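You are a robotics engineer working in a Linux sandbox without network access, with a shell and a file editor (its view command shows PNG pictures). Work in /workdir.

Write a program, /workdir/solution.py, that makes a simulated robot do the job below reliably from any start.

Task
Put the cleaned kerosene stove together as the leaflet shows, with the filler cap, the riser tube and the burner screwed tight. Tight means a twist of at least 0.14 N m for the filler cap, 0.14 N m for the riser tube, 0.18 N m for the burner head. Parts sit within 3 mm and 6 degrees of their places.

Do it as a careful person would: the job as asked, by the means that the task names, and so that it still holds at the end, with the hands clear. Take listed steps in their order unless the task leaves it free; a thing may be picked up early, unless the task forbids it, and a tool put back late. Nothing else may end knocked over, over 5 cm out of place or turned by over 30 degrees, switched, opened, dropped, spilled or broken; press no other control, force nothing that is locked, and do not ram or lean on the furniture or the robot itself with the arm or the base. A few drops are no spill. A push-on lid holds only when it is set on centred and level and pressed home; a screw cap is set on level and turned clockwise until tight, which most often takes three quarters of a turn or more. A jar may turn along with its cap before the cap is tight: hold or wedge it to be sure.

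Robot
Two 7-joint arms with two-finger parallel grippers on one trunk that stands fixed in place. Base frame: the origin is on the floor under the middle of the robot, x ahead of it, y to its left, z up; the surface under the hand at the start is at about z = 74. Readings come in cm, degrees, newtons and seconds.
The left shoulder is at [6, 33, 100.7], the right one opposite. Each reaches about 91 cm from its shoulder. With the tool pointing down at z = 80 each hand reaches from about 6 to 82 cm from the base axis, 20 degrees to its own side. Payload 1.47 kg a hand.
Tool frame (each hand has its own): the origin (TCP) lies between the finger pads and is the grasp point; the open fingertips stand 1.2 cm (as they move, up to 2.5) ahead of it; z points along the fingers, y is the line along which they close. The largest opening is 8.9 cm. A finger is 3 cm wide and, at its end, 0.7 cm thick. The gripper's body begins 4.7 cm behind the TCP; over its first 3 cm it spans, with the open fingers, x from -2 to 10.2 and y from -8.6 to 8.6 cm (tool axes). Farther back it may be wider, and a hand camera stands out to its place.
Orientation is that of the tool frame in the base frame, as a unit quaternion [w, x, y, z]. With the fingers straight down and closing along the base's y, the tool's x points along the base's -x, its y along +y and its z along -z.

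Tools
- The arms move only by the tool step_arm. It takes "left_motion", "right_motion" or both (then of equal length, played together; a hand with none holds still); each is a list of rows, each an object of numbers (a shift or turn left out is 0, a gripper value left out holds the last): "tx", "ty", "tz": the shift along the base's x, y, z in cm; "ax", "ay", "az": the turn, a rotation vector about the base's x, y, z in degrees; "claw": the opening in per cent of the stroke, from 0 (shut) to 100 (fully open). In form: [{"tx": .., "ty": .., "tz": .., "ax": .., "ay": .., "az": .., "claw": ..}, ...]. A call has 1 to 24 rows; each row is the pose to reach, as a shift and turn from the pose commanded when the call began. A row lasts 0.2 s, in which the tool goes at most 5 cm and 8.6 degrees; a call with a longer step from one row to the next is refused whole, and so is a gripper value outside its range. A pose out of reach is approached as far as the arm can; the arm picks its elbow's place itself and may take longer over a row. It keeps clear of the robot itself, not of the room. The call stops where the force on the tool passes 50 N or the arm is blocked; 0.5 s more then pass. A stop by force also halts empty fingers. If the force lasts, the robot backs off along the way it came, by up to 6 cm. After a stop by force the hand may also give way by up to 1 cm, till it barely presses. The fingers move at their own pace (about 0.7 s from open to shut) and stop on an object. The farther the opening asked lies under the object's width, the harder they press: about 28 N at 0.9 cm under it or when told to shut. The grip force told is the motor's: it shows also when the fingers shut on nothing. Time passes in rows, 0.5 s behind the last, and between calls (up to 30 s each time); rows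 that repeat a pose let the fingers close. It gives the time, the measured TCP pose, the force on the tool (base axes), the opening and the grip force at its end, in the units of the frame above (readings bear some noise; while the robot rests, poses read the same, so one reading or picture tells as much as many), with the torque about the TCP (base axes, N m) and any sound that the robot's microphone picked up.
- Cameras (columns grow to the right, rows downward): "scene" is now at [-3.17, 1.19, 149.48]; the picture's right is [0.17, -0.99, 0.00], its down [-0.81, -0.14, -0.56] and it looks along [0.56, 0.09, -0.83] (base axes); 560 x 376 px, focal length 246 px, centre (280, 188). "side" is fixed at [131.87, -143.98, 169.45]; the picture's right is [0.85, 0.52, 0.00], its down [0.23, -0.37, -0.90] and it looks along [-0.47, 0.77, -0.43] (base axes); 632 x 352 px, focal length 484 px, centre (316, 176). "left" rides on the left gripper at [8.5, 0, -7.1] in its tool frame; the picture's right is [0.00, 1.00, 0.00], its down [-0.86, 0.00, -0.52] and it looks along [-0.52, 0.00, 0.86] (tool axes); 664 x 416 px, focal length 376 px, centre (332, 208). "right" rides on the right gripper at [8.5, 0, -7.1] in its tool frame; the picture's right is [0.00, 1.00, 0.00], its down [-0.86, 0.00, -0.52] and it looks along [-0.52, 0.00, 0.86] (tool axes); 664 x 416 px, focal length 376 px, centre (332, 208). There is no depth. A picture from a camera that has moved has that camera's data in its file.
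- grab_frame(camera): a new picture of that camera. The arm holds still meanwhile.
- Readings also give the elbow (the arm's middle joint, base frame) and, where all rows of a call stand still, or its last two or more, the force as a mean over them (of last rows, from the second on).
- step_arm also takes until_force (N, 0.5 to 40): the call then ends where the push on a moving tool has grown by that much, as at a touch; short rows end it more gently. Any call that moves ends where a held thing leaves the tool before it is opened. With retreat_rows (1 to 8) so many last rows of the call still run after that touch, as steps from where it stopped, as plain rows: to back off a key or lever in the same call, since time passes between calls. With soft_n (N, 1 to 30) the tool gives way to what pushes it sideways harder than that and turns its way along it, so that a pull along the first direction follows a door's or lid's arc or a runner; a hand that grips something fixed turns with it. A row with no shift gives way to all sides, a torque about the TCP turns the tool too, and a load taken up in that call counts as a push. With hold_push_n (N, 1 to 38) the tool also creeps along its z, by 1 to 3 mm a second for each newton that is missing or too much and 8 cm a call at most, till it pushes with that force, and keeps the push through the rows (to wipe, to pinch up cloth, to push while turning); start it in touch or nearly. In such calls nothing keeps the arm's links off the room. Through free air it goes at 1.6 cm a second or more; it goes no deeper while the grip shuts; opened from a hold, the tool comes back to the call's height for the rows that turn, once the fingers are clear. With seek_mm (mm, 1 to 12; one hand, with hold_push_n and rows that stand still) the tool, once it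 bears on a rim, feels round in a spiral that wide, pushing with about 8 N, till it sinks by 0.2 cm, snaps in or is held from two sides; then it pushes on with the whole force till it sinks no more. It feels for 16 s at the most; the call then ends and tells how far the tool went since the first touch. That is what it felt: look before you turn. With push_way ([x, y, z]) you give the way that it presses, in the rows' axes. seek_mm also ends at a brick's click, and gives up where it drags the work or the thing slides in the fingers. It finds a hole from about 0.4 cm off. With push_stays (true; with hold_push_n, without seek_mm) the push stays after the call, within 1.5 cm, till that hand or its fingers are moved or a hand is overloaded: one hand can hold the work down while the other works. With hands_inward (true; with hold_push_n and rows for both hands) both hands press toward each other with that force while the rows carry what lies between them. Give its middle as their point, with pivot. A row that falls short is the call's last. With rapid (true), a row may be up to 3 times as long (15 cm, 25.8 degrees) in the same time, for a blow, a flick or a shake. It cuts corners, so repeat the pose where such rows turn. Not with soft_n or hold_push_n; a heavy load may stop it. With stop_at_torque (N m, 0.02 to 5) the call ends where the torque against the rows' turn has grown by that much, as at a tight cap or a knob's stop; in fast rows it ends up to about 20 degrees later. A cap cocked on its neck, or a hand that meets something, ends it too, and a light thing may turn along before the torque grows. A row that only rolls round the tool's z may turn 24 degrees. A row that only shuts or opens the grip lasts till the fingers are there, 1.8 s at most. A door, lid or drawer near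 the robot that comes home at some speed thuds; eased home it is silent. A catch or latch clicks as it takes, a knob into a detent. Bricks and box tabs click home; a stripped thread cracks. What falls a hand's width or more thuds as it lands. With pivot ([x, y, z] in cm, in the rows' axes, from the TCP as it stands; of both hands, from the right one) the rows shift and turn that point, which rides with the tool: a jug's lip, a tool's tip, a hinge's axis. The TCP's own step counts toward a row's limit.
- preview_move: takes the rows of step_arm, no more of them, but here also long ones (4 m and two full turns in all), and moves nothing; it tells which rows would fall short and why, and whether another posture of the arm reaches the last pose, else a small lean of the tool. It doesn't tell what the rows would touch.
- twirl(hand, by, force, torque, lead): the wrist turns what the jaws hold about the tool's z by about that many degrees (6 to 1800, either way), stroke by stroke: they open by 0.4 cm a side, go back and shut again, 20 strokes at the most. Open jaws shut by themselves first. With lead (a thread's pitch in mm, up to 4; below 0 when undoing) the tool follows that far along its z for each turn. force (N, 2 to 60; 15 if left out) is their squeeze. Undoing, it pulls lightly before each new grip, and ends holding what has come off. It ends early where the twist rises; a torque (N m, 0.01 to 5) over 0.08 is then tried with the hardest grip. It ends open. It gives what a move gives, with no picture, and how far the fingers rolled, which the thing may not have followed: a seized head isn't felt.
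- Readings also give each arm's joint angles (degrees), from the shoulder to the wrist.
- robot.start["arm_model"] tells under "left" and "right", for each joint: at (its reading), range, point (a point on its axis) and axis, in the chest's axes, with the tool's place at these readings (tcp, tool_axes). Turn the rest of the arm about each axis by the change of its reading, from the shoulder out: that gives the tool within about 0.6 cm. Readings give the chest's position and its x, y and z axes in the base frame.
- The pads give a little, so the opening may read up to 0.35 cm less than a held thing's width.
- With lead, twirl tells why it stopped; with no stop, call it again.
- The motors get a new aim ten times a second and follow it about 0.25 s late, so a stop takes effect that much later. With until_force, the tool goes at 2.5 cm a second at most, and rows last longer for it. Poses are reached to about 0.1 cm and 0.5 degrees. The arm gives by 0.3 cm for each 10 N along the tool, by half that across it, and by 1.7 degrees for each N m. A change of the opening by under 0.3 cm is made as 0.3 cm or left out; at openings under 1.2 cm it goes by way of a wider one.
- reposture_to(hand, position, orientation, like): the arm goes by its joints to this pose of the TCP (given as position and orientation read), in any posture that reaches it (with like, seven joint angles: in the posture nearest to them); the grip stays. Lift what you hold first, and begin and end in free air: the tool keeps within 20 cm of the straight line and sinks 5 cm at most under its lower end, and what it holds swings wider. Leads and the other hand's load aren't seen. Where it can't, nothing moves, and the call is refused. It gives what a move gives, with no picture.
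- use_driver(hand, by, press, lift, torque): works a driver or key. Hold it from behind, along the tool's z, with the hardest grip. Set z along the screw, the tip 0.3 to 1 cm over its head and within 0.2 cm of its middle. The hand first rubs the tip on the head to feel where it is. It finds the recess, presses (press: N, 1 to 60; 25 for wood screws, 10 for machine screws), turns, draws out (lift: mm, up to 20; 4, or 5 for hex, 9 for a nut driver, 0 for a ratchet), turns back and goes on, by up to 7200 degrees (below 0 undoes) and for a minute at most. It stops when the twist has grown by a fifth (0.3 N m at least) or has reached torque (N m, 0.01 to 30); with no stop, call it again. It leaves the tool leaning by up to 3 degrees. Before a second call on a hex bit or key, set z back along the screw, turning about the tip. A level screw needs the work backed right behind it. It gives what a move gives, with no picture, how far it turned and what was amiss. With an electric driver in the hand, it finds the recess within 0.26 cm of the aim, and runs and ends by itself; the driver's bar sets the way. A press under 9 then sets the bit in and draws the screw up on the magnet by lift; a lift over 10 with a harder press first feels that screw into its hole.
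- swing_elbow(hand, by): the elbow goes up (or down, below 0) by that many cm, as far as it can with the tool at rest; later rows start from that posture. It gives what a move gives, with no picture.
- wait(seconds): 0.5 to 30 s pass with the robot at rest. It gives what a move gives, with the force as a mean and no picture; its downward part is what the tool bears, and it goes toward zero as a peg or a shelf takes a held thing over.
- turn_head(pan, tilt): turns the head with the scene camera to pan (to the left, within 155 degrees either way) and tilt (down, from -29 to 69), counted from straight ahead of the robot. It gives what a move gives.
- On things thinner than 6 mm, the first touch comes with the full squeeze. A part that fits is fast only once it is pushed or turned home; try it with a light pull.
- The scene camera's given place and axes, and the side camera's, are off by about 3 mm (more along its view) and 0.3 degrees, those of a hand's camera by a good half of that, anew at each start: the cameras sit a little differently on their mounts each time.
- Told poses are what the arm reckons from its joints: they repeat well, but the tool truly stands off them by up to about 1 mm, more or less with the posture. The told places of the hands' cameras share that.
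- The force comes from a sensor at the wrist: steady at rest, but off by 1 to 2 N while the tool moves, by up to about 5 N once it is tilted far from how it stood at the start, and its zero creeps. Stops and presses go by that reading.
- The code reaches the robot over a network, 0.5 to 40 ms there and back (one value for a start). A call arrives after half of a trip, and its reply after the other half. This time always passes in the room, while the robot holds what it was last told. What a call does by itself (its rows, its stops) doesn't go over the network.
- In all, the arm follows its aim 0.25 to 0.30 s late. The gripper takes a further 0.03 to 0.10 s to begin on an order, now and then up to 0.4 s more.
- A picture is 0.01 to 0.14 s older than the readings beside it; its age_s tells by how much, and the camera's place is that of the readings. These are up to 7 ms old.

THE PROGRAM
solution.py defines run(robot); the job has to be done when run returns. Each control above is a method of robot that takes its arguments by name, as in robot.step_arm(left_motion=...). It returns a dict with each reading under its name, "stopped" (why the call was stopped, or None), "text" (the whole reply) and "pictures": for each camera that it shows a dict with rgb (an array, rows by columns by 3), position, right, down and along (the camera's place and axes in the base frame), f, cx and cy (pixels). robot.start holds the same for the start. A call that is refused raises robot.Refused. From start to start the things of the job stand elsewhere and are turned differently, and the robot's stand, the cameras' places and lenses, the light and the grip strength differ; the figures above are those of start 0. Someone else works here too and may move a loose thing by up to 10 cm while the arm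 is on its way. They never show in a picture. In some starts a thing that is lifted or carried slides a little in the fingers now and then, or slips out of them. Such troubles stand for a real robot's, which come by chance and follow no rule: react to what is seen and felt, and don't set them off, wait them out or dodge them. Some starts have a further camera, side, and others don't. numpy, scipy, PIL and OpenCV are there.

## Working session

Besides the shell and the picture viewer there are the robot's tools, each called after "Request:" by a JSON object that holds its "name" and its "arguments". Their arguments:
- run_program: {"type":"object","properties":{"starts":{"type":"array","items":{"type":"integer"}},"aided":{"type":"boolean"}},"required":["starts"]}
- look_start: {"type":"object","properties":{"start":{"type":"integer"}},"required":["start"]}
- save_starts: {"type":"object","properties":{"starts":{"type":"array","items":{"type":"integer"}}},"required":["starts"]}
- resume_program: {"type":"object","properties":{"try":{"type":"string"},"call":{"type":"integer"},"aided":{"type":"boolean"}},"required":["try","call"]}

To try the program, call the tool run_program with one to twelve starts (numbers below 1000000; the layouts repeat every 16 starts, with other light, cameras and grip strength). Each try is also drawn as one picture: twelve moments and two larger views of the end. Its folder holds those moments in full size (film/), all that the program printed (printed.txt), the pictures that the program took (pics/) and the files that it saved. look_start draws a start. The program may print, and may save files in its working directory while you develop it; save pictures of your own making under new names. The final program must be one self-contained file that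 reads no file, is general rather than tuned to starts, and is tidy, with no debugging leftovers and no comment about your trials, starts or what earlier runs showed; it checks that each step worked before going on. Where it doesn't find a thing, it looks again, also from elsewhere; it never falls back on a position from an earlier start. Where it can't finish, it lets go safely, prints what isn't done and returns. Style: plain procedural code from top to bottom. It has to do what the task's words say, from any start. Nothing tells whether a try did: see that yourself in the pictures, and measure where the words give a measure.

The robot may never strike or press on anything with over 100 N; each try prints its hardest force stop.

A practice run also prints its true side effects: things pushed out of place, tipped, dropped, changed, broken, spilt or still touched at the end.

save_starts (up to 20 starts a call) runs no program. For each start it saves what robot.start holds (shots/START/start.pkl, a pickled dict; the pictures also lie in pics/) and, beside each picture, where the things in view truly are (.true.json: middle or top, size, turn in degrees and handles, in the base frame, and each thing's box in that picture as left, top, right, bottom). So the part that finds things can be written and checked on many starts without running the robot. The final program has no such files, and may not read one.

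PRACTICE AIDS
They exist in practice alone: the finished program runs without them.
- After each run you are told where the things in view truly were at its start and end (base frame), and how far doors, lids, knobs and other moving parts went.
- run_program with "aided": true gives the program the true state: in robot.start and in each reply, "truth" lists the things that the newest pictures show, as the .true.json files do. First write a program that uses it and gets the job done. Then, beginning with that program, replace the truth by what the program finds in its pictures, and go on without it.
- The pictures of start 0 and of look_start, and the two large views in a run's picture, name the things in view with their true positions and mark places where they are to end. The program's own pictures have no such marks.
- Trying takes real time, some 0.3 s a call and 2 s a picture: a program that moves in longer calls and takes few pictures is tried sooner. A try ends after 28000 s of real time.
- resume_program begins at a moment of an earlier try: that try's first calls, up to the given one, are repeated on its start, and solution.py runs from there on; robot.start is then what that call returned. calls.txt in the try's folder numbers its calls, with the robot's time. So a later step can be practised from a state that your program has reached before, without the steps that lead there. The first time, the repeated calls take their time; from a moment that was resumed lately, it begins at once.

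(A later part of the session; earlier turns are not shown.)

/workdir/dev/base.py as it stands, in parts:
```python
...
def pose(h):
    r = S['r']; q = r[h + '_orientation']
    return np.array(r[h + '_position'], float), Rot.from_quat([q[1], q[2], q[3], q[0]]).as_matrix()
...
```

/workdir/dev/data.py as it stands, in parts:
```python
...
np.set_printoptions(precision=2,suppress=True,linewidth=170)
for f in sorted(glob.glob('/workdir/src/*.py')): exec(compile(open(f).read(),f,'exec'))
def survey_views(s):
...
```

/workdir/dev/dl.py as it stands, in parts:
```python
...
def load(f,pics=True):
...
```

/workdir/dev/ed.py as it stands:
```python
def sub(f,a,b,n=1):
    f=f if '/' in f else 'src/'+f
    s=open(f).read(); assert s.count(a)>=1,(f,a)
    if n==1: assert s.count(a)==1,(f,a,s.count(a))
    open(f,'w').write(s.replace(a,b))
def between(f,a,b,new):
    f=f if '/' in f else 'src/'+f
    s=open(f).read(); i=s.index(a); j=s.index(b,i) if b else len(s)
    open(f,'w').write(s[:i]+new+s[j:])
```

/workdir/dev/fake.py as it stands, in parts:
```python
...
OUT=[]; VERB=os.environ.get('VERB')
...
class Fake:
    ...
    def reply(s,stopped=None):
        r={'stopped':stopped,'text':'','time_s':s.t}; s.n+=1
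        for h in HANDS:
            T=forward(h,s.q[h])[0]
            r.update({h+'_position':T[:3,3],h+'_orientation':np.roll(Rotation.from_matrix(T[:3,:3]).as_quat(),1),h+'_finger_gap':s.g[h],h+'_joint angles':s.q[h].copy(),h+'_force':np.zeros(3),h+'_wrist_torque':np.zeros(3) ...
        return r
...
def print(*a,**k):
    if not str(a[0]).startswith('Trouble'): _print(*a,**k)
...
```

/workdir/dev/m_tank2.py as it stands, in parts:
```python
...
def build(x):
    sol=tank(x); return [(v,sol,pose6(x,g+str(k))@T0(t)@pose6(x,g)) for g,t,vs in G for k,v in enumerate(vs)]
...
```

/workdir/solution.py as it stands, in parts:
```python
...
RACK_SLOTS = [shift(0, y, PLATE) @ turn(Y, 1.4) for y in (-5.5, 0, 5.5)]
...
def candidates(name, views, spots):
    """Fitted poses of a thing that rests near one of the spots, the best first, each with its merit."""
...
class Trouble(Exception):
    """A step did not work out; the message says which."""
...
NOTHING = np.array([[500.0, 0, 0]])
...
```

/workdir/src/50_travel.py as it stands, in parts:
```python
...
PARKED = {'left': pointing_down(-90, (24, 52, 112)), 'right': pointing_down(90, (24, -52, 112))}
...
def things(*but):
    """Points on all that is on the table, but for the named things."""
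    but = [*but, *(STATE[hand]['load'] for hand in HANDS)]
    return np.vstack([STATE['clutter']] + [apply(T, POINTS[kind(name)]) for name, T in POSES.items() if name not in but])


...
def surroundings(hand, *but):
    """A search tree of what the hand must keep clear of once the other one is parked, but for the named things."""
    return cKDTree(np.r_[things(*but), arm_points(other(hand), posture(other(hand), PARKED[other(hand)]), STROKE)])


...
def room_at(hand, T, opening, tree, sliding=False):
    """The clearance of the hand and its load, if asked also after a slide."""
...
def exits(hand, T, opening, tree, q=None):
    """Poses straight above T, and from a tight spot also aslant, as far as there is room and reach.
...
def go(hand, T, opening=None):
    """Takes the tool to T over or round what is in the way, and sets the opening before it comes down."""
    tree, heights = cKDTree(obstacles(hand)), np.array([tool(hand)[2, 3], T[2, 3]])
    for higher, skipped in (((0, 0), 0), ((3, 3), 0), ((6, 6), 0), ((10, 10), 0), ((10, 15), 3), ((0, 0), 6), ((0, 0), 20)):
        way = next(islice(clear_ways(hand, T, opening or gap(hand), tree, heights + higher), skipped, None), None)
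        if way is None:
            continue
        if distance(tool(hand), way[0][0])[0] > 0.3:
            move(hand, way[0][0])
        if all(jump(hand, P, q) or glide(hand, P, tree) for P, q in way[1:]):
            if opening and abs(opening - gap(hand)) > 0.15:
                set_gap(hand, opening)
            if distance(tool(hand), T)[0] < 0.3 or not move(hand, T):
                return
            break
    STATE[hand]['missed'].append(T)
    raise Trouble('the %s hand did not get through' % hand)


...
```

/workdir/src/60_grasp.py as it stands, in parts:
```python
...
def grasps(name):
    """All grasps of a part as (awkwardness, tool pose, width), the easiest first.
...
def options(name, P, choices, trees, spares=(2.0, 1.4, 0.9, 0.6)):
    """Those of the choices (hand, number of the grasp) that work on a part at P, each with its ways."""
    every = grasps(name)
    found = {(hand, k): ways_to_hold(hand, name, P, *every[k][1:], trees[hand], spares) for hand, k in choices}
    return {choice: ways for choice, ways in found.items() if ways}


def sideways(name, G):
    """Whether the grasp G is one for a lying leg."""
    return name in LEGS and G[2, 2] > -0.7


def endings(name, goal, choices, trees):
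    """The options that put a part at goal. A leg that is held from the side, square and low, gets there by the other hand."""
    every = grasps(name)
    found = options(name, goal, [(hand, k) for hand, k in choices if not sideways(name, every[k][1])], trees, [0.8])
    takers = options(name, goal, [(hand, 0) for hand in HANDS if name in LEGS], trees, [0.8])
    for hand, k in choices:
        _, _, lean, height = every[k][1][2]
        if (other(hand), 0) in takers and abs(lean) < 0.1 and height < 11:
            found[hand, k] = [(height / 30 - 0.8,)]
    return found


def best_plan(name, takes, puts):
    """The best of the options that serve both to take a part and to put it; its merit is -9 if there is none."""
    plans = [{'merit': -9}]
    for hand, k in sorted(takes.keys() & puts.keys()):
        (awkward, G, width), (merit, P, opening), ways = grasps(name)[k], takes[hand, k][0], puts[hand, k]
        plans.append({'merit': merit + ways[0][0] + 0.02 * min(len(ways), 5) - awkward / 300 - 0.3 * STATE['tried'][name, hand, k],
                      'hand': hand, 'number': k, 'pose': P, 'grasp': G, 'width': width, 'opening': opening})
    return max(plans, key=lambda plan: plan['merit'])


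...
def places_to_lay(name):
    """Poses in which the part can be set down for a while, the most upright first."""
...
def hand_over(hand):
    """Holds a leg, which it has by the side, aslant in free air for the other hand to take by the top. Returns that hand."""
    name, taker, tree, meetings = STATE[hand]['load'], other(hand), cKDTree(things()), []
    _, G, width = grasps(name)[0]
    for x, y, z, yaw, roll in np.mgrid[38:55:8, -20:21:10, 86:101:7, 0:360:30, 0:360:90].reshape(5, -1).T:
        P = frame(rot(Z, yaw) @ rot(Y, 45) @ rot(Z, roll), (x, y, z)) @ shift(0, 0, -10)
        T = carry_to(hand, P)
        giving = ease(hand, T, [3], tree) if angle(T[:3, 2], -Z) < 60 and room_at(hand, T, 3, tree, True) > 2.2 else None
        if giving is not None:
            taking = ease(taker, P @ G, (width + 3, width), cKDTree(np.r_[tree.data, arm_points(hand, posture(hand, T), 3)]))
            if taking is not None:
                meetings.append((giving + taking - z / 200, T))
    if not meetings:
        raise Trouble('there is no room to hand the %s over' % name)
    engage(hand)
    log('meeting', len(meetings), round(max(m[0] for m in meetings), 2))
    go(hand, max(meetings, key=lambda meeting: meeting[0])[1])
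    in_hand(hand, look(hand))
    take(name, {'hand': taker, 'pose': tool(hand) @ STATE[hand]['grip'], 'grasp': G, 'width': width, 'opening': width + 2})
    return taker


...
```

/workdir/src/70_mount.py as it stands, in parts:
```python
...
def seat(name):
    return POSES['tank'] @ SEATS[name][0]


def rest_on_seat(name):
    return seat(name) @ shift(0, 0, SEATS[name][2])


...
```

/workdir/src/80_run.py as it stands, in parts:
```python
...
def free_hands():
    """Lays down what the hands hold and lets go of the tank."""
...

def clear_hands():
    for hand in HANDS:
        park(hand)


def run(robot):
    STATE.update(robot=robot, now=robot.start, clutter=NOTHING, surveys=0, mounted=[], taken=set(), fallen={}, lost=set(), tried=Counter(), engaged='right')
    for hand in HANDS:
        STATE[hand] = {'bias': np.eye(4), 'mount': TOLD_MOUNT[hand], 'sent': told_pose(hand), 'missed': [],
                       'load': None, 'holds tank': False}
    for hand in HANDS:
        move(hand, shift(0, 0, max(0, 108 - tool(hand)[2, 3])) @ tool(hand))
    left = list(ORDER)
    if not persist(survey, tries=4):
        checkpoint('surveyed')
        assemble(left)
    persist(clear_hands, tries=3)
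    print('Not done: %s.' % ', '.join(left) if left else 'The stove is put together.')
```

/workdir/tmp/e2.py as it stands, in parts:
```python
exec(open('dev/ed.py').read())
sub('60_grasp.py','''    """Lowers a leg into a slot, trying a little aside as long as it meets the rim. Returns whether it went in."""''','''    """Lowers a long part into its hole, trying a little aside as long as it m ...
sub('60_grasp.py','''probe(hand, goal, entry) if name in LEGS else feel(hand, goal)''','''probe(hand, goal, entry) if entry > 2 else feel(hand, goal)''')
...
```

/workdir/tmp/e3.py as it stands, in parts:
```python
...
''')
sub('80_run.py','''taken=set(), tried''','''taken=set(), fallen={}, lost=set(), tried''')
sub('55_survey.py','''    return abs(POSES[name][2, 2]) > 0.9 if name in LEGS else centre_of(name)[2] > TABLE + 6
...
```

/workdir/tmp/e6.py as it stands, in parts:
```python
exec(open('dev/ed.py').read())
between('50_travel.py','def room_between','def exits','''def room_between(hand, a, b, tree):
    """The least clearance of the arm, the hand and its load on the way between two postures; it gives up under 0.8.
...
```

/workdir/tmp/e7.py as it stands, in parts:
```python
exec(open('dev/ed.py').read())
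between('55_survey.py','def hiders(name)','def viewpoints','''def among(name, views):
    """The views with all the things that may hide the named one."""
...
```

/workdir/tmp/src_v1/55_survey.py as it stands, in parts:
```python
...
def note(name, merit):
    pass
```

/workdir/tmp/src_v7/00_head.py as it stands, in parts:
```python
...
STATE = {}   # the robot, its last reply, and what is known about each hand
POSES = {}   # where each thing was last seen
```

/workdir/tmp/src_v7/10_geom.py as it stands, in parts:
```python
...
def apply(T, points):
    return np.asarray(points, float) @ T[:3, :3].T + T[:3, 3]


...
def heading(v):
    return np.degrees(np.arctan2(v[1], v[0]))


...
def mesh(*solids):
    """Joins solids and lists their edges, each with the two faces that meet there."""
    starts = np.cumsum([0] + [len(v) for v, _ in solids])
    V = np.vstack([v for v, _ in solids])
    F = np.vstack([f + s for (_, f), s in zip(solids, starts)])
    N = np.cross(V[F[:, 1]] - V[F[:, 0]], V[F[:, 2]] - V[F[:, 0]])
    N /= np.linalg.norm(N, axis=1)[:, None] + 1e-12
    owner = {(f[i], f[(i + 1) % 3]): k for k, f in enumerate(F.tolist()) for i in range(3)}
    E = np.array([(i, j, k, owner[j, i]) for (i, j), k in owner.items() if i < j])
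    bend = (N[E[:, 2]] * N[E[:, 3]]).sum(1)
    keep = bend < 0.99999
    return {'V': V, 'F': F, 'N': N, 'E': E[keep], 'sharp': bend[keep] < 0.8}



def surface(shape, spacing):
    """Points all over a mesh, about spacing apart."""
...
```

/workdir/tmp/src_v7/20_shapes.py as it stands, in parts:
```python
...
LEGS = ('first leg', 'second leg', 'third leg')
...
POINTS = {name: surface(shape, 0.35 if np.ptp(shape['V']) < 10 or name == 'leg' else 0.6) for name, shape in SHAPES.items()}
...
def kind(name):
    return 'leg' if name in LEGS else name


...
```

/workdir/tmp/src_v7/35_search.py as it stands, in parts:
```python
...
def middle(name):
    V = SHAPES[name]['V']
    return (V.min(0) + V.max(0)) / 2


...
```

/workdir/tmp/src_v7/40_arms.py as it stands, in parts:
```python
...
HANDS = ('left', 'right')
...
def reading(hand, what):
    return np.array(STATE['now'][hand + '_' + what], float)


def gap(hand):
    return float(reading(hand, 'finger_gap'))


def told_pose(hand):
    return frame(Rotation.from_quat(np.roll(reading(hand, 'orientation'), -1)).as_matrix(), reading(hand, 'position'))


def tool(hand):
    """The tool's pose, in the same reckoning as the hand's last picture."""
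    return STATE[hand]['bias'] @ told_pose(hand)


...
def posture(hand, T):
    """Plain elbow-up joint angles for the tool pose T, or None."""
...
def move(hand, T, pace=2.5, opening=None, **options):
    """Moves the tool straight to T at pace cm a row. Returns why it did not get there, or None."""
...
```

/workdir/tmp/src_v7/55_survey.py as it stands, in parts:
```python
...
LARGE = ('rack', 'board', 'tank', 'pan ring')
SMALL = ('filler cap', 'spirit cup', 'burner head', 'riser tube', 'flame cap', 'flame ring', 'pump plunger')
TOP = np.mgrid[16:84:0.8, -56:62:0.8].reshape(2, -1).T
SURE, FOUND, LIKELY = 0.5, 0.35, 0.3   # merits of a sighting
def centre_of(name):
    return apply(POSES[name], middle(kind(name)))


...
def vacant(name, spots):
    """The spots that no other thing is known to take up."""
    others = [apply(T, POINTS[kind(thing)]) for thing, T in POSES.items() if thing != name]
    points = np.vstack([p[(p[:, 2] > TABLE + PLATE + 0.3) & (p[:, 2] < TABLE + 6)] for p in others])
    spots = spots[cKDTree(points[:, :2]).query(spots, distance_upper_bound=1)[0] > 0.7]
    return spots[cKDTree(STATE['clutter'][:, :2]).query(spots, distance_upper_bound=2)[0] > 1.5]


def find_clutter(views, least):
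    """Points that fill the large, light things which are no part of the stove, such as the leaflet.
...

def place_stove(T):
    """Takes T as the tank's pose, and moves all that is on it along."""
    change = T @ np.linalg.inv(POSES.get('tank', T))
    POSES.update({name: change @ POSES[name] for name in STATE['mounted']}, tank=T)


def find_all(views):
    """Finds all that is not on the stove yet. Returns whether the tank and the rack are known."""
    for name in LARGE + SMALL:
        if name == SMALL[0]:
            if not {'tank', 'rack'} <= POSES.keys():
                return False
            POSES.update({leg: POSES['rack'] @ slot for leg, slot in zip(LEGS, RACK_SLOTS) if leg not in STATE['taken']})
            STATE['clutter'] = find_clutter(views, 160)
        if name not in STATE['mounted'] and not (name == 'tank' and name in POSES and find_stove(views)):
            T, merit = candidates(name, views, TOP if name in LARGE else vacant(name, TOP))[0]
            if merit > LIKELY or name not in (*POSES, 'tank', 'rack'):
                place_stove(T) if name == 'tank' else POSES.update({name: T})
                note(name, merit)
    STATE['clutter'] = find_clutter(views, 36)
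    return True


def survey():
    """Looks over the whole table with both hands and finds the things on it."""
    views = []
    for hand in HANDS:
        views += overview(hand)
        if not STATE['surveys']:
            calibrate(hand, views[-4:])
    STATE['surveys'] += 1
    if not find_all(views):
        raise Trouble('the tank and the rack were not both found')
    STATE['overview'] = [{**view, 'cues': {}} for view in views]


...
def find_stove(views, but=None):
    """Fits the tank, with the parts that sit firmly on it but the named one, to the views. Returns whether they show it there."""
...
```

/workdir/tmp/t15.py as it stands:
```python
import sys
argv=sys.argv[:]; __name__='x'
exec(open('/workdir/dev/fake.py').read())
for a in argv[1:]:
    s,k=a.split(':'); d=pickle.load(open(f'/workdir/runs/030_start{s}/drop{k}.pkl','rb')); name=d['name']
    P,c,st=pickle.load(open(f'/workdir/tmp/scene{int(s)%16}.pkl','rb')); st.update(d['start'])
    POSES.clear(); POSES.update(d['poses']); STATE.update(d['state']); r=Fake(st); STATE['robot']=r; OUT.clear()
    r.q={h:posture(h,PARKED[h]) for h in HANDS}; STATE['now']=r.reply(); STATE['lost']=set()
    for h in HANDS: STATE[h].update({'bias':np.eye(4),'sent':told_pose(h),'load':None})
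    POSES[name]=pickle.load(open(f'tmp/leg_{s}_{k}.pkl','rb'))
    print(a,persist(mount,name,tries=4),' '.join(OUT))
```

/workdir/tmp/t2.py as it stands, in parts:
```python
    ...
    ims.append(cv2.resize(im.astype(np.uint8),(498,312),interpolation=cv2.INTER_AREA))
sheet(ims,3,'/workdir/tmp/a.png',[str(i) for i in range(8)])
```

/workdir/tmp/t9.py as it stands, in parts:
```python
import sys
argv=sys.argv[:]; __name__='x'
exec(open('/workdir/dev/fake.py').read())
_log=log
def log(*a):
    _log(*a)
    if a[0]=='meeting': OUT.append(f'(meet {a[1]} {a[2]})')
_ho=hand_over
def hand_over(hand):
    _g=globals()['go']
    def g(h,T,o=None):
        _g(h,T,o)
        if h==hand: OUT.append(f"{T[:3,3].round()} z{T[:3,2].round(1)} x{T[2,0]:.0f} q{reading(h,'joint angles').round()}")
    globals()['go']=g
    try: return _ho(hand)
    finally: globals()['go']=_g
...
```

```bash
cd /workdir && python3 - <<'P'
exec(open('dev/ed.py').read())
sub('50_travel.py',"""        if way is None:
            continue
""","""        if way is None:
            ways_out = [P for P, _ in exits(hand, tool(hand), gap(hand), tree, reading(hand, 'joint angles'))]
            move(hand, max(ways_out, key=lambda P: room_at(hand, P, gap(hand), tree)))
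            continue
""")
P
cat > tmp/t16.py <<'P'
import sys
argv=sys.argv[:]; __name__='x'
exec(open('/workdir/dev/fake.py').read())
def setup(a):
    s,k=a.split(':'); d=pickle.load(open(f'/workdir/runs/030_start{s}/drop{k}.pkl','rb')); name=d['name']
    P,c,st=pickle.load(open(f'/workdir/tmp/scene{int(s)%16}.pkl','rb')); st.update(d['start'])
    POSES.clear(); POSES.update(d['poses']); STATE.update(d['state']); r=Fake(st); STATE['robot']=r; OUT.clear()
    r.q={h:posture(h,PARKED[h]) for h in HANDS}; STATE['now']=r.reply(); STATE['lost']=set()
    for h in HANDS: STATE[h].update({'bias':np.eye(4),'sent':told_pose(h),'load':None})
    POSES[name]=pickle.load(open(f'tmp/leg_{s}_{k}.pkl','rb')); return name
def plot(name,f):
    im=np.full((700,1200,3),255,np.uint8)
    def px(p): return np.int32(np.c_[600-p[:,1]*10, 900-p[:,0]*10])
    for p,c in ((things(name),(120,120,120)),(apply(POSES[name],POINTS[kind(name)]),(0,0,255))):
        for u in px(p): cv2.circle(im,tuple(int(x) for x in u),1,c,-1)
    return im
ims=[]
for a in argv[1:]:
    name=setup(a); goal=rest_on_seat(name); trees={h:surroundings(h,name) for h in HANDS}
    print(a,centre_of(name),POSES[name][:3,2],POSES[name][:3,0],'goal',goal[:3,3])
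    ch=[(h,k) for h in HANDS for k in range(len(grasps(name)))]
    takes=options(name,POSES[name],ch,trees)
    for (h,k),w in takes.items(): g=grasps(name)[k]; print('  take',h,k,g[0],g[2],g[1][2].round(2),round(w[0][0],2))
    fin=endings(name,goal,ch,trees); print('  finals',sorted(fin))
    pl=places_to_lay(name); print('  places',len(pl),sorted({tuple(apply(p,middle('leg'))[:2].round()) for p in pl}))
    for p in pl:
        a1=options(name,p,takes,trees,[0.8]); a2=options(name,p,fin,trees,[1.4])
        if a1 or a2: print('   ',apply(p,middle('leg')).round(),round(heading(p[:3,2])),list(a1),list(a2))
    ims.append(plot(name,0))
cv2.imwrite('tmp/a.png',cv2.resize(np.vstack(ims),None,fx=.6,fy=.6,interpolation=cv2.INTER_AREA))
P
export OMP_NUM_THREADS=1; (timeout 560 python3 tmp/t15.py 61:0077 > tmp/o1.txt 2>&1 &) ; timeout 500 python3 tmp/t16.py 48:0073 53:0077 | cut -c1-200; sleep 20; cut -c1-250 tmp/o1.txt
```

```text
48:0073 [62.48 20.25 74.64] [ 0.94 -0.28  0.21] [ 0.2  -0.07 -0.98] goal [54.05 19.99 75.64]
  take left 42 90 0.48 [-1.  0. -0. 10.] 0.09
  take left 43 90 0.48 [ 1.  0. -0. 10.] 0.3
  take left 50 90 0.48 [-1.   0.  -0.   6.5] -0.11
  take left 51 90 0.48 [ 1.   0.  -0.   6.5] 0.1
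  take left 66 90 0.48 [-1.   0.  -0.  13.5] 0.1
  finals [('left', 0), ('left', 1), ('left', 2), ('left', 3), ('left', 4), ('left', 69), ('left', 70), ('left', 71), ('left', 104), ('left', 105), ('right', 1), ('right', 3), ('right', 37), ('right', 
  places 45 [(np.float64(30.0), np.float64(6.0)), (np.float64(31.0), np.float64(19.0)), (np.float64(38.0), np.float64(22.0)), (np.float64(47.0), np.float64(34.0)), (np.float64(58.0), np.float64(25.0))
    [31. 19. 74.] -90 [] [('right', 37), ('right', 40), ('right', 45), ('right', 48), ('right', 53), ('right', 56)]
    [31. 19. 74.] -45 [] [('right', 37), ('right', 40), ('right', 45), ('right', 48), ('right', 53), ('right', 56)]
    [31. 19. 74.] 0 [] [('right', 37), ('right', 40), ('right', 45), ('right', 48), ('right', 53), ('right', 56)]
    [31. 19. 75.] 45 [] [('right', 37), ('right', 40), ('right', 45), ('right', 48), ('right', 53), ('right', 56)]
    [31. 19. 75.] 90 [] [('right', 37), ('right', 45), ('right', 48), ('right', 53), ('right', 56)]
    [31. 19. 74.] 180 [] [('right', 37), ('right', 40), ('right', 45), ('right', 48), ('right', 56)]
    [31. 19. 75.] -135 [] [('right', 40), ('right', 48)]
    [30.  6. 74.] -90 [] [('right', 37), ('right', 40), ('right', 45), ('right', 48), ('right', 53), ('right', 56)]
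    [30.  6. 74.] -45 [] [('right', 37), ('right', 40), ('right', 45), ('right', 48), ('right', 53), ('right', 56)]
    [30.  6. 74.] 0 [] [('right', 37), ('right', 40), ('right', 45), ('right', 48), ('right', 53), ('right', 56)]
    [30.  6. 74.] 135 [] [('right', 37), ('right', 40), ('right', 45), ('right', 48), ('right', 53), ('right', 56)]
    [30.  6. 74.] 180 [] [('right', 37), ('right', 40), ('right', 45), ('right', 48), ('right', 56)]
    [30.  6. 74.] -135 [] [('right', 37), ('right', 40), ('right', 45), ('right', 48), ('right', 53), ('right', 56)]
    [62.  2. 74.] 0 [] [('right', 37), ('right', 45), ('right', 48)]
    [62.  2. 75.] 45 [] [('right', 37), ('right', 40), ('right', 45), ('right', 48), ('right', 53), ('right', 56)]
    [62.  2. 75.] -135 [] [('right', 37), ('right', 40)]
    [31. 19. 75.] 90 [] [('right', 38), ('right', 39), ('right', 46), ('right', 47), ('right', 54), ('right', 55)]
    [31. 19. 74.] 135 [] [('right', 38), ('right', 39), ('right', 46), ('right', 47), ('right', 54), ('right', 55)]
    [31. 19. 74.] 180 [] [('right', 38), ('right', 39), ('right', 46), ('right', 47), ('right', 55)]
    [31. 19. 74.] -135 [] [('right', 38), ('right', 39), ('right', 46), ('right', 47), ('right', 55)]
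    [31. 19. 75.] -90 [] [('right', 39), ('right', 47)]
    [31. 19. 74.] -45 [] [('right', 38), ('right', 39), ('right', 46), ('right', 47), ('right', 54), ('right', 55)]
    [31. 19. 74.] 0 [] [('right', 38), ('right', 39), ('right', 46), ('right', 47), ('right', 54), ('right', 55)]
    [31. 19. 75.] 45 [] [('right', 38), ('right', 46), ('right', 47), ('right', 54), ('right', 55)]
    [30.  6. 75.] 90 [] [('right', 38), ('right', 39), ('right', 46), ('right', 47), ('right', 54), ('right', 55)]
    [30.  6. 74.] 135 [] [('right', 38), ('right', 39), ('right', 46), ('right', 47)]
    [30.  6. 74.] 180 [] [('right', 38), ('right', 39), ('right', 46), ('right', 47), ('right', 54), ('right', 55)]
    [30.  6. 74.] -45 [] [('right', 38), ('right', 39), ('right', 46), ('right', 47), ('right', 54), ('right', 55)]
    [30.  6. 74.] 0 [] [('right', 38), ('right', 39), ('right', 46), ('right', 47), ('right', 54), ('right', 55)]
    [30.  6. 74.] 45 [] [('right', 38), ('right', 39), ('right', 46), ('right', 47), ('right', 54), ('right', 55)]
    [62.  2. 75.] -135 [] [('right', 38), ('right', 39)]
    [62.  2. 75.] -90 [] [('right', 38), ('right', 39), ('right', 46), ('right', 47)]
    [62.  2. 75.] 45 [] [('right', 38), ('right', 39)]
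    [38. 22. 75.] -135 [] [('right', 38), ('right', 39)]
    [47. 34. 84.] 97 [] [('left', 0), ('left', 1), ('left', 2), ('left', 3), ('left', 4), ('left', 69), ('left', 70), ('left', 71), ('left', 104), ('left', 105)]
53:0077 [55.81 27.82 74.86] [ 1.    0.04 -0.01] [-0.04  0.96  0.29] goal [50.84  3.9  75.69]
  finals [('left', 0), ('left', 1), ('left', 2), ('left', 3), ('left', 4), ('left', 37), ('left', 38), ('left', 39), ('left', 40), ('left', 41), ('left', 42), ('left', 43), ('left', 44), ('left', 45),
  places 61 [(np.float64(58.0), np.float64(35.0)), (np.float64(64.0), np.float64(2.0)), (np.float64(68.0), np.float64(26.0)), (np.float64(70.0), np.float64(8.0)), (np.float64(71.0), np.float64(15.0)),
    [68. 26. 75.] -90 [] [('left', 37), ('left', 40), ('left', 45), ('left', 48), ('left', 53), ('left', 56)]
    [68. 26. 74.] 0 [] [('left', 37), ('left', 45), ('left', 48), ('left', 53), ('left', 56)]
    [68. 26. 74.] 45 [] [('left', 37), ('left', 45), ('left', 53), ('left', 56)]
    [68. 26. 75.] 90 [] [('left', 37), ('left', 40), ('left', 45), ('left', 48), ('left', 53), ('left', 56)]
    [68. 26. 75.] 135 [] [('left', 37), ('left', 40)]
    [71. 15. 74.] -90 [] [('left', 37), ('left', 40), ('left', 45), ('left', 48), ('left', 53), ('left', 56)]
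    [71. 15. 74.] -45 [] [('left', 37), ('left', 40), ('left', 45), ('left', 48)]
    [71. 15. 74.] 0 [] [('left', 37), ('left', 40), ('left', 48), ('left', 56)]
    [71. 15. 74.] 45 [] [('left', 37), ('left', 40), ('left', 45), ('left', 48), ('left', 53), ('left', 56)]
    [71. 15. 74.] 90 [] [('left', 37), ('left', 40), ('left', 45), ('left', 48), ('left', 53), ('left', 56)]
    [71. 15. 74.] 135 [] [('left', 37), ('left', 40), ('left', 45), ('left', 48)]
    [71. 15. 74.] -135 [] [('left', 37), ('left', 40), ('left', 48)]
    [70.  8. 74.] -90 [] [('left', 37), ('left', 40), ('left', 45), ('left', 48), ('left', 53), ('left', 56)]
    [70.  8. 74.] -45 [] [('left', 37), ('left', 40), ('left', 45), ('left', 48)]
    [70.  8. 74.] 0 [] [('left', 37), ('left', 40), ('left', 48), ('left', 56), ('right', 56)]
    [70.  8. 74.] 45 [] [('left', 37), ('left', 40), ('left', 45), ('left', 48), ('left', 53), ('left', 56), ('right', 53), ('right', 56)]
    [70.  8. 74.] 90 [] [('left', 37), ('left', 40), ('left', 45), ('left', 48)]
    [70.  8. 74.] 135 [] [('left', 37), ('left', 40), ('left', 45), ('left', 48)]
    [70.  8. 74.] -135 [] [('left', 37), ('left', 40), ('left', 45), ('left', 48), ('left', 53), ('left', 56)]
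    [73.  1. 75.] -45 [] [('left', 45), ('left', 48), ('left', 56), ('right', 56)]
    [64.  2. 74.] 0 [] [('left', 37), ('left', 40), ('left', 45), ('left', 48), ('left', 53), ('left', 56), ('right', 37), ('right', 40), ('right', 45), ('right', 48), ('right', 53), ('right', 56)]
    [64.  2. 75.] 45 [] [('left', 37), ('left', 40), ('left', 45), ('left', 48), ('left', 53), ('left', 56), ('right', 37), ('right', 40), ('right', 45), ('right', 48), ('right', 53), ('right', 56)]
    [64.  2. 75.] -135 [] [('left', 37), ('left', 40), ('left', 45), ('left', 48), ('left', 53), ('left', 56), ('right', 37), ('right', 40), ('right', 45), ('right', 48)]
    [68. 26. 75.] 90 [] [('left', 38), ('left', 39), ('left', 46), ('left', 47), ('left', 54), ('left', 55)]
    [68. 26. 75.] 135 [] [('left', 38), ('left', 39), ('left', 46), ('left', 47), ('left', 54), ('left', 55)]
    [68. 26. 74.] 180 [] [('left', 39), ('left', 47)]
    [68. 26. 74.] -135 [] [('left', 39)]
    [68. 26. 74.] -90 [] [('left', 38), ('left', 39), ('left', 46), ('left', 47), ('left', 54), ('left', 55)]
    [68. 26. 75.] -45 [] [('left', 38), ('left', 39), ('left', 46), ('left', 47), ('left', 54), ('left', 55)]
    [68. 26. 74.] 45 [] [('left', 46), ('left', 47), ('left', 55)]
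    [71. 15. 74.] 90 [] [('left', 38), ('left', 39), ('left', 46), ('left', 47), ('left', 54), ('left', 55)]
    [71. 15. 74.] 135 [] [('left', 38), ('left', 39), ('left', 46), ('left', 47)]
    [71. 15. 74.] 180 [] [('left', 38), ('left', 39), ('left', 46), ('left', 47)]
    [71. 15. 74.] -135 [] [('left', 38), ('left', 39), ('left', 46), ('left', 47)]
    [71. 15. 74.] -90 [] [('left', 38), ('left', 39), ('left', 46), ('left', 47)]
    [71. 15. 74.] -45 [] [('left', 38), ('left', 39), ('left', 46), ('left', 47), ('left', 54), ('left', 55)]
    [71. 15. 74.] 45 [] [('left', 38), ('left', 39), ('left', 46), ('left', 47), ('left', 54), ('left', 55)]
    [70.  8. 74.] 90 [] [('left', 38), ('left', 39), ('left', 46), ('left', 47), ('left', 54), ('left', 55), ('right', 54), ('right', 55)]
    [70.  8. 74.] 135 [] [('left', 38), ('left', 39), ('left', 46), ('left', 47)]
    [70.  8. 74.] 180 [] [('left', 38), ('left', 39), ('left', 46), ('left', 47)]
    [70.  8. 74.] -135 [] [('left', 38), ('left', 39), ('left', 46), ('left', 47)]
    [70.  8. 74.] -90 [] [('left', 38), ('left', 39), ('left', 46), ('left', 47), ('left', 54), ('left', 55)]
    [70.  8. 74.] -45 [] [('left', 38), ('left', 39), ('left', 46), ('left', 47), ('left', 54), ('left', 55)]
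    [70.  8. 74.] 45 [] [('left', 38), ('left', 39), ('left', 46), ('left', 47), ('left', 54), ('left', 55), ('right', 54), ('right', 55)]
    [73.  1. 74.] -45 [] [('left', 54), ('left', 55)]
    [73.  1. 74.] 0 [] [('left', 46), ('left', 47), ('left', 54), ('left', 55), ('right', 54), ('right', 55)]
    [73.  1. 75.] 45 [] [('left', 46), ('left', 47), ('left', 54), ('left', 55), ('right', 46), ('right', 47), ('right', 54), ('right', 55)]
    [64.  2. 74.] 180 [] [('left', 38), ('left', 39), ('left', 46), ('left', 47), ('right', 38), ('right', 39), ('right', 46), ('right', 47)]
    [64.  2. 75.] -135 [] [('left', 38), ('left', 39), ('left', 46), ('left', 47), ('left', 54), ('left', 55), ('right', 38), ('right', 39), ('right', 46), ('right', 47)]
    [64.  2. 74.] 0 [] [('left', 38), ('left', 39), ('left', 46), ('left', 47), ('right', 38), ('right', 39), ('right', 46), ('right', 47)]
    [64.  2. 75.] 45 [] [('left', 38), ('left', 39), ('left', 46), ('left', 47), ('left', 54), ('left', 55), ('right', 38), ('right', 39), ('right', 46), ('right', 47), ('right', 54), ('right', 55)]
    [58. 35. 84.] 87 [] [('left', 0), ('left', 1), ('left', 2), ('left', 3), ('left', 4), ('left', 69), ('left', 70), ('left', 71), ('left', 104), ('left', 105)]
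61:0077 None [first l r m0.06 w0.98 t0 L90 VIA] [first l l m-0.31 w0.98 t0 L90]
```

View /workdir/tmp/a.png

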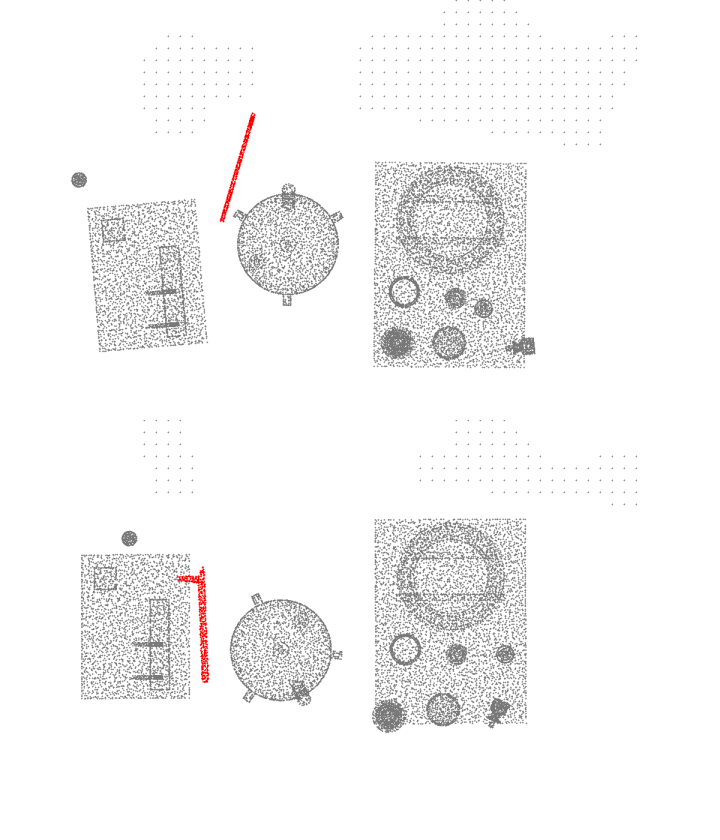

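```bash
cd /workdir && python3 - <<'P'
exec(open('dev/ed.py').read())
between('60_grasp.py','def endings(','def best_plan(','''def top_grasps(name, hand, goal, tree):
    """The numbers of the plain grasps at a leg's top with which the hand can put it at goal."""
    return [k for _, k in options(name, goal, [(hand, k) for k in range(5)], {hand: tree}, [0.8])]


def endings(name, goal, choices, trees):
    """The options that put a part at goal. A leg that is held from the side, square and low, gets there by the other hand."""
    every = grasps(name)
    found = options(name, goal, [(hand, k) for hand, k in choices if not sideways(name, every[k][1])], trees, [0.8])
    low = [(hand, k) for hand, k in choices if name in LEGS and abs(every[k][1][2, 2]) < 0.1 and every[k][1][2, 3] < 11]
    for hand in HANDS if low else ():
        if top_grasps(name, hand, goal, trees[hand]):
            found.update({(giver, k): [(every[k][1][2, 3] / 30 - 0.8,)] for giver, k in low if giver != hand})
    return found


''')
sub('60_grasp.py',"""    _, G, width = grasps(name)[0]
    for x, y""","""    _, G, width = grasps(name)[min(top_grasps(name, taker, seat(name), surroundings(taker)), default=0)]
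    for x, y""")
P
export OMP_NUM_THREADS=1; (timeout 560 python3 tmp/t15.py 48:0073 61:0077 56:0070 50:0075 > tmp/o1.txt 2>&1 &) ; timeout 560 python3 tmp/t9.py "range(8,16)" 0 > tmp/o2.txt 2>&1; cut -c1-260 tmp/o1.txt; echo; cut -c1-200 tmp/o2.txt
```

```text
48:0073 None [first l l m-0.44 w0.48 t12 L90]
61:0077 None [first l r m0.06 w0.98 t0 L90 VIA] [first l l m-0.31 w0.98 t0 L90]
56:0070 None [first l l m-0.06 w0.98 t38 L55 VIA] (q4 174 first ) [first l r m-0.56 w0.98 t0 L90]
50:0075 None [first l l m0.2 w0.98 t40 L55 VIA] [first l l m-0.55 w0.98 t0 L90]

8: sim 81s 56 calls cpu 40s third leg at [60. 24.] h-3 [third l l m-0.7 w0.98 t0 L90] (meet 63 -0.29) [38. -6. 92.] z[ 0.  -0.7 -0.7] x1 q[  44.   -2.   -1.  137.   74.   32. -108.] 
   GO FAIL ['mount', 'put', 'insert'] from [ 39.8  19.4 104.5] [ 0.27  0.21 -0.94] [  55.   14.    5.   93.  -10.   55. -154.] to [ 44.6  22.9 100.2] [-0.11  0.33 -0.94] [ 48.93  33.69   1.77  68.96  
      rises [(104.5, 2.8, 15.2), (107.5, 2.8, 15.7), (110.5, 2.8, 16.4), (114.5, 2.8, 16.8), (119.5, 2.8, 17.8)]
      falls [(100.2, 2.8, 19.9), (103.2, 2.8, 19.9), (106.2, 2.8, 19.9), (110.2, 2.8, 19.9)] 
   !! the right hand did not get through 
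   GO FAIL ['mount', 'put', 'insert'] from [ 39.8  19.4 104.5] [ 0.27  0.21 -0.94] [  55.   14.    5.   93.  -10.   55. -154.] to [ 44.6  22.9 100.2] [-0.11  0.33 -0.94] [ 48.93  33.69   1.77  68.96  
      rises [(104.5, 2.8, 15.2), (107.5, 2.8, 15.7), (110.5, 2.8, 16.4), (114.5, 2.8, 16.8), (119.5, 2.8, 17.8)]
      falls [(100.2, 2.8, 19.9), (103.2, 2.8, 19.9), (106.2, 2.8, 19.9), (110.2, 2.8, 19.9)] 
   !! the right hand did not get through 
   GO FAIL ['mount', 'put', 'insert'] from [ 39.8  19.4 104.5] [ 0.27  0.21 -0.94] [  55.   14.    5.   93.  -10.   55. -154.] to [ 44.6  22.9 100.2] [-0.11  0.33 -0.94] [ 48.93  33.69   1.77  68.96  
      rises [(104.5, 2.8, 15.2), (107.5, 2.8, 15.7), (110.5, 2.8, 16.4), (114.5, 2.8, 16.8), (119.5, 2.8, 17.8)]
      falls [(100.2, 2.8, 19.9), (103.2, 2.8, 19.9), (106.2, 2.8, 19.9), (110.2, 2.8, 19.9)] 
   !! the right hand did not get through 
   FAILED third leg
9: sim 86s 46 calls cpu 19s second leg at [58. 15.] h-95 [second  l m-0.62 w0.98 t0 L90] (meet 77 -0.35) [ 37. -10.  94.] z[ 0.7 -0.  -0.7] x1 q[ 68.   4.  -1. 125. -60.  49. 109.]
10: sim 84s 44 calls cpu 14s third leg at [48. -2.] h-0 [third l l m-0.85 w0.98 t0 L90] (meet 75 -0.2) [38.  4. 92.] z[ 0.  -0.7 -0.7] x-1 q[ 31. -12.  -2. 148.  67.  42.  67.]
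11: sim 77s 44 calls cpu 15s first leg at [52.  6.] h43 [first l l m-0.61 w0.98 t0 L90] (meet 91 -0.26) [38. -9. 94.] z[ 0.  -0.7 -0.7] x1 q[  46.   -2.   -0.  134.   69.   32. -101.]
12: sim 72s 43 calls cpu 17s second leg at [29. 16.] h-116 [second  r m-0.59 w0.98 t0 L90] (meet 66 -0.27) [ 39. -21. 102.] z[-0.6  0.4 -0.7] x-1 q[  3.   5.   0. 107.  24. 106.  32.]
13: sim 38s 15 calls cpu 10s third leg at [64. 11.] h-49 
   !! there is no way to take the third leg 
   !! there is no way to take the third leg 
   !! there is no way to take the third leg 
   FAILED third leg
14: sim 98s 48 calls cpu 20s first leg at [52. 21.] h-5 [first l l m-0.56 w0.98 t0 L90] (meet 80 -0.35) [ 36. -10.  94.] z[ 0.7  0.  -0.7] x1 q[ 68.   4.  -0. 125. -60.  49. 109.]
15: sim 75s 43 calls cpu 15s third leg at [29. 11.] h-169 [third l r m-0.58 w0.98 t0 L90] (meet 62 -0.24) [ 39.   0. 101.] z[-0.7 -0.  -0.7] x-1 q[ 31.  31.   1.  72.  24. 116.  35.]
```

```bash
cd /workdir && cat > dev/build.sh <<'E'
#!/bin/bash
# usage: build.sh [dev files appended]; with none, the logging lines are stripped
cd /workdir; python3 - "$@" <<'P'
import glob,sys,re
s='\n\n\n'.join(open(f).read().strip('\n') for f in sorted(glob.glob('src/*.py'))+['dev/'+a for a in sys.argv[1:]])+'\n'
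if not sys.argv[1:]:
    s=re.sub(r'(?m)^ +(log|note|checkpoint)\(.*\n','',s)
open('solution.py','w').write(s)
compile(s,'solution.py','exec')
P
E
python3 - <<'P'
exec(open('dev/ed.py').read())
sub('10_geom.py',"'sharp': bend[keep] < 0.8}\n\n\n\n","'sharp': bend[keep] < 0.8}\n\n\n")
between('55_survey.py','def find_all(','def survey(','''def place(name, T):
    """Takes T as a thing's pose. The parts that are on the tank go along with it."""
    if name == 'tank' and name in POSES:
        change = T @ np.linalg.inv(POSES[name])
        POSES.update({part: change @ POSES[part] for part in STATE['mounted']})
    POSES[name] = T


def find_all(views):
    """Finds all that is not on the stove yet. A doubtful sighting counts only till there is a better one."""
    for name in LARGE:
        if name not in STATE['mounted'] and not (name == 'tank' and name in POSES and find_stove(views)):
            T, merit = candidates(name, views, TOP)[0]
            if merit > LIKELY or name not in (*POSES, 'tank', 'rack'):
                place(name, T)
                note(name, merit)
    if not {'tank', 'rack'} <= POSES.keys():
        raise Trouble('the tank and the rack were not both found')
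    POSES.update({leg: POSES['rack'] @ slot for leg, slot in zip(LEGS, RACK_SLOTS) if leg not in STATE['taken']})
    STATE['clutter'] = find_clutter(views, 160)
    for name in SMALL:
        if name not in STATE['mounted']:
            T, merit = candidates(name, views, vacant(name, TOP))[0]
            if merit > LIKELY or name not in POSES:
                place(name, T)
                note(name, merit)
    STATE['clutter'] = find_clutter(views, 36)


''')
between('55_survey.py','def place_stove(','def place(','')
sub('55_survey.py',"""    if not find_all(views):
        raise Trouble('the tank and the rack were not both found')
""","    find_all(views)\n")
sub('55_survey.py',"place_stove(T)","record('tank', T)",0)
sub('55_survey.py',"def place(name","def record(name")
sub('55_survey.py'," place(name, T)"," record(name, T)",0)
sub('80_run.py',"""    STATE.update(robot=robot, now=robot.start, clutter=NOTHING, surveys=0, mounted=[], taken=set(), fallen={}, lost=set(), tried=Counter(), engaged='right')
""","""    STATE.update(robot=robot, now=robot.start, clutter=NOTHING, surveys=0, engaged='right',
                 mounted=[], taken=set(), fallen={}, lost=set(), tried=Counter())
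""")
sub('80_run.py',"""def clear_hands():
    for hand""","""def clear_hands():
    free_hands()
    for hand""")
P
grep -n "place_stove" -r src dev tmp/t1*.py | head; dev/build.sh; wc solution.py; awk 'length>130' solution.py | wc -l; awk 'length>140' solution.py; grep -n "log(\|note(\|checkpoint(" solution.py | grep -v "np.log"
python3 - <<'P'
import pickle,glob
for f in sorted(glob.glob('/workdir/shots/*/start.pkl'))[:20]:
    s=pickle.load(open(f,'rb')); print(f.split('/')[-2], s['chest position'], s['left_position'], s['right_position'], list(s['pictures']))
P
```

```text
 1984 13442 95465 solution.py
16
0 [-0.01, 0.0, 100.7] [44.8, 28.95, 101.32] [43.69, -15.31, 102.67] ['scene', 'right', 'left', 'side']
1 [-0.01, -0.02, 100.7] [48.67, 9.63, 101.9] [41.97, -27.23, 106.57] ['scene', 'right', 'left']
10 [-0.01, -0.01, 100.69] [44.22, 13.31, 104.44] [36.7, -13.6, 108.98] ['scene', 'right', 'left', 'side']
1011 [-0.01, -0.0, 100.7] [37.12, 12.45, 108.81] [41.05, -21.41, 106.69] ['scene', 'right', 'left', 'side']
11 [0.0, 0.01, 100.69] [36.13, 15.17, 109.57] [35.76, -15.91, 110.71] ['scene', 'right', 'left', 'side']
12 [-0.01, 0.02, 100.71] [43.17, 16.62, 101.86] [37.87, -10.07, 111.36] ['scene', 'right', 'left', 'side']
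13 [0.0, 0.01, 100.67] [37.47, 11.29, 106.84] [40.9, -21.57, 104.6] ['scene', 'right', 'left']
14 [-0.01, 0.01, 100.71] [38.16, 26.19, 110.81] [44.4, -13.22, 105.72] ['scene', 'right', 'left', 'side']
15 [0.01, 0.01, 100.69] [43.95, 14.5, 101.89] [44.51, -22.96, 101.65] ['scene', 'right', 'left', 'side']
16 [-0.0, 0.01, 100.71] [40.69, 22.04, 110.29] [37.01, -12.76, 110.2] ['scene', 'right', 'left']
17 [-0.0, 0.01, 100.69] [36.85, 13.11, 110.02] [38.36, -25.87, 112.23] ['scene', 'right', 'left', 'side']
2 [-0.02, 0.0, 100.7] [36.82, 13.33, 111.21] [34.52, -18.55, 111.17] ['scene', 'right', 'left', 'side']
27 [-0.02, 0.02, 100.7] [37.47, 11.45, 110.76] [37.13, -12.47, 107.91] ['scene', 'right', 'left', 'side']
29 [0.02, 0.0, 100.7] [48.79, 10.25, 102.55] [37.85, -26.56, 106.58] ['scene', 'right', 'left', 'side']
3 [-0.0, -0.02, 100.69] [43.97, 14.44, 101.54] [40.91, -21.62, 106.36] ['scene', 'right', 'left', 'side']
30 [-0.0, 0.01, 100.7] [39.34, 24.51, 108.69] [43.31, -16.31, 105.98] ['scene', 'right', 'left', 'side']
4 [0.0, -0.01, 100.7] [41.43, 20.6, 105.25] [45.27, -9.9, 101.94] ['scene', 'right', 'left', 'side']
42 [0.01, -0.01, 100.71] [37.27, 11.79, 110.37] [42.89, -17.39, 107.83] ['scene', 'right', 'left', 'side']
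5 [0.02, 0.0, 100.69] [39.48, 24.16, 104.8] [37.29, -11.96, 107.18] ['scene', 'right', 'left', 'side']
50013 [-0.01, -0.01, 100.69] [37.27, 12.02, 112.11] [39.49, -24.12, 107.92] ['scene', 'right', 'left']
```

```bash
cd /workdir && dev/build.sh dbg.py && df -h /workdir | tail -1 && du -sh runs
```

```text
/dev/vda        252G  6.3G   75G   8% /
4.6G	runs
```

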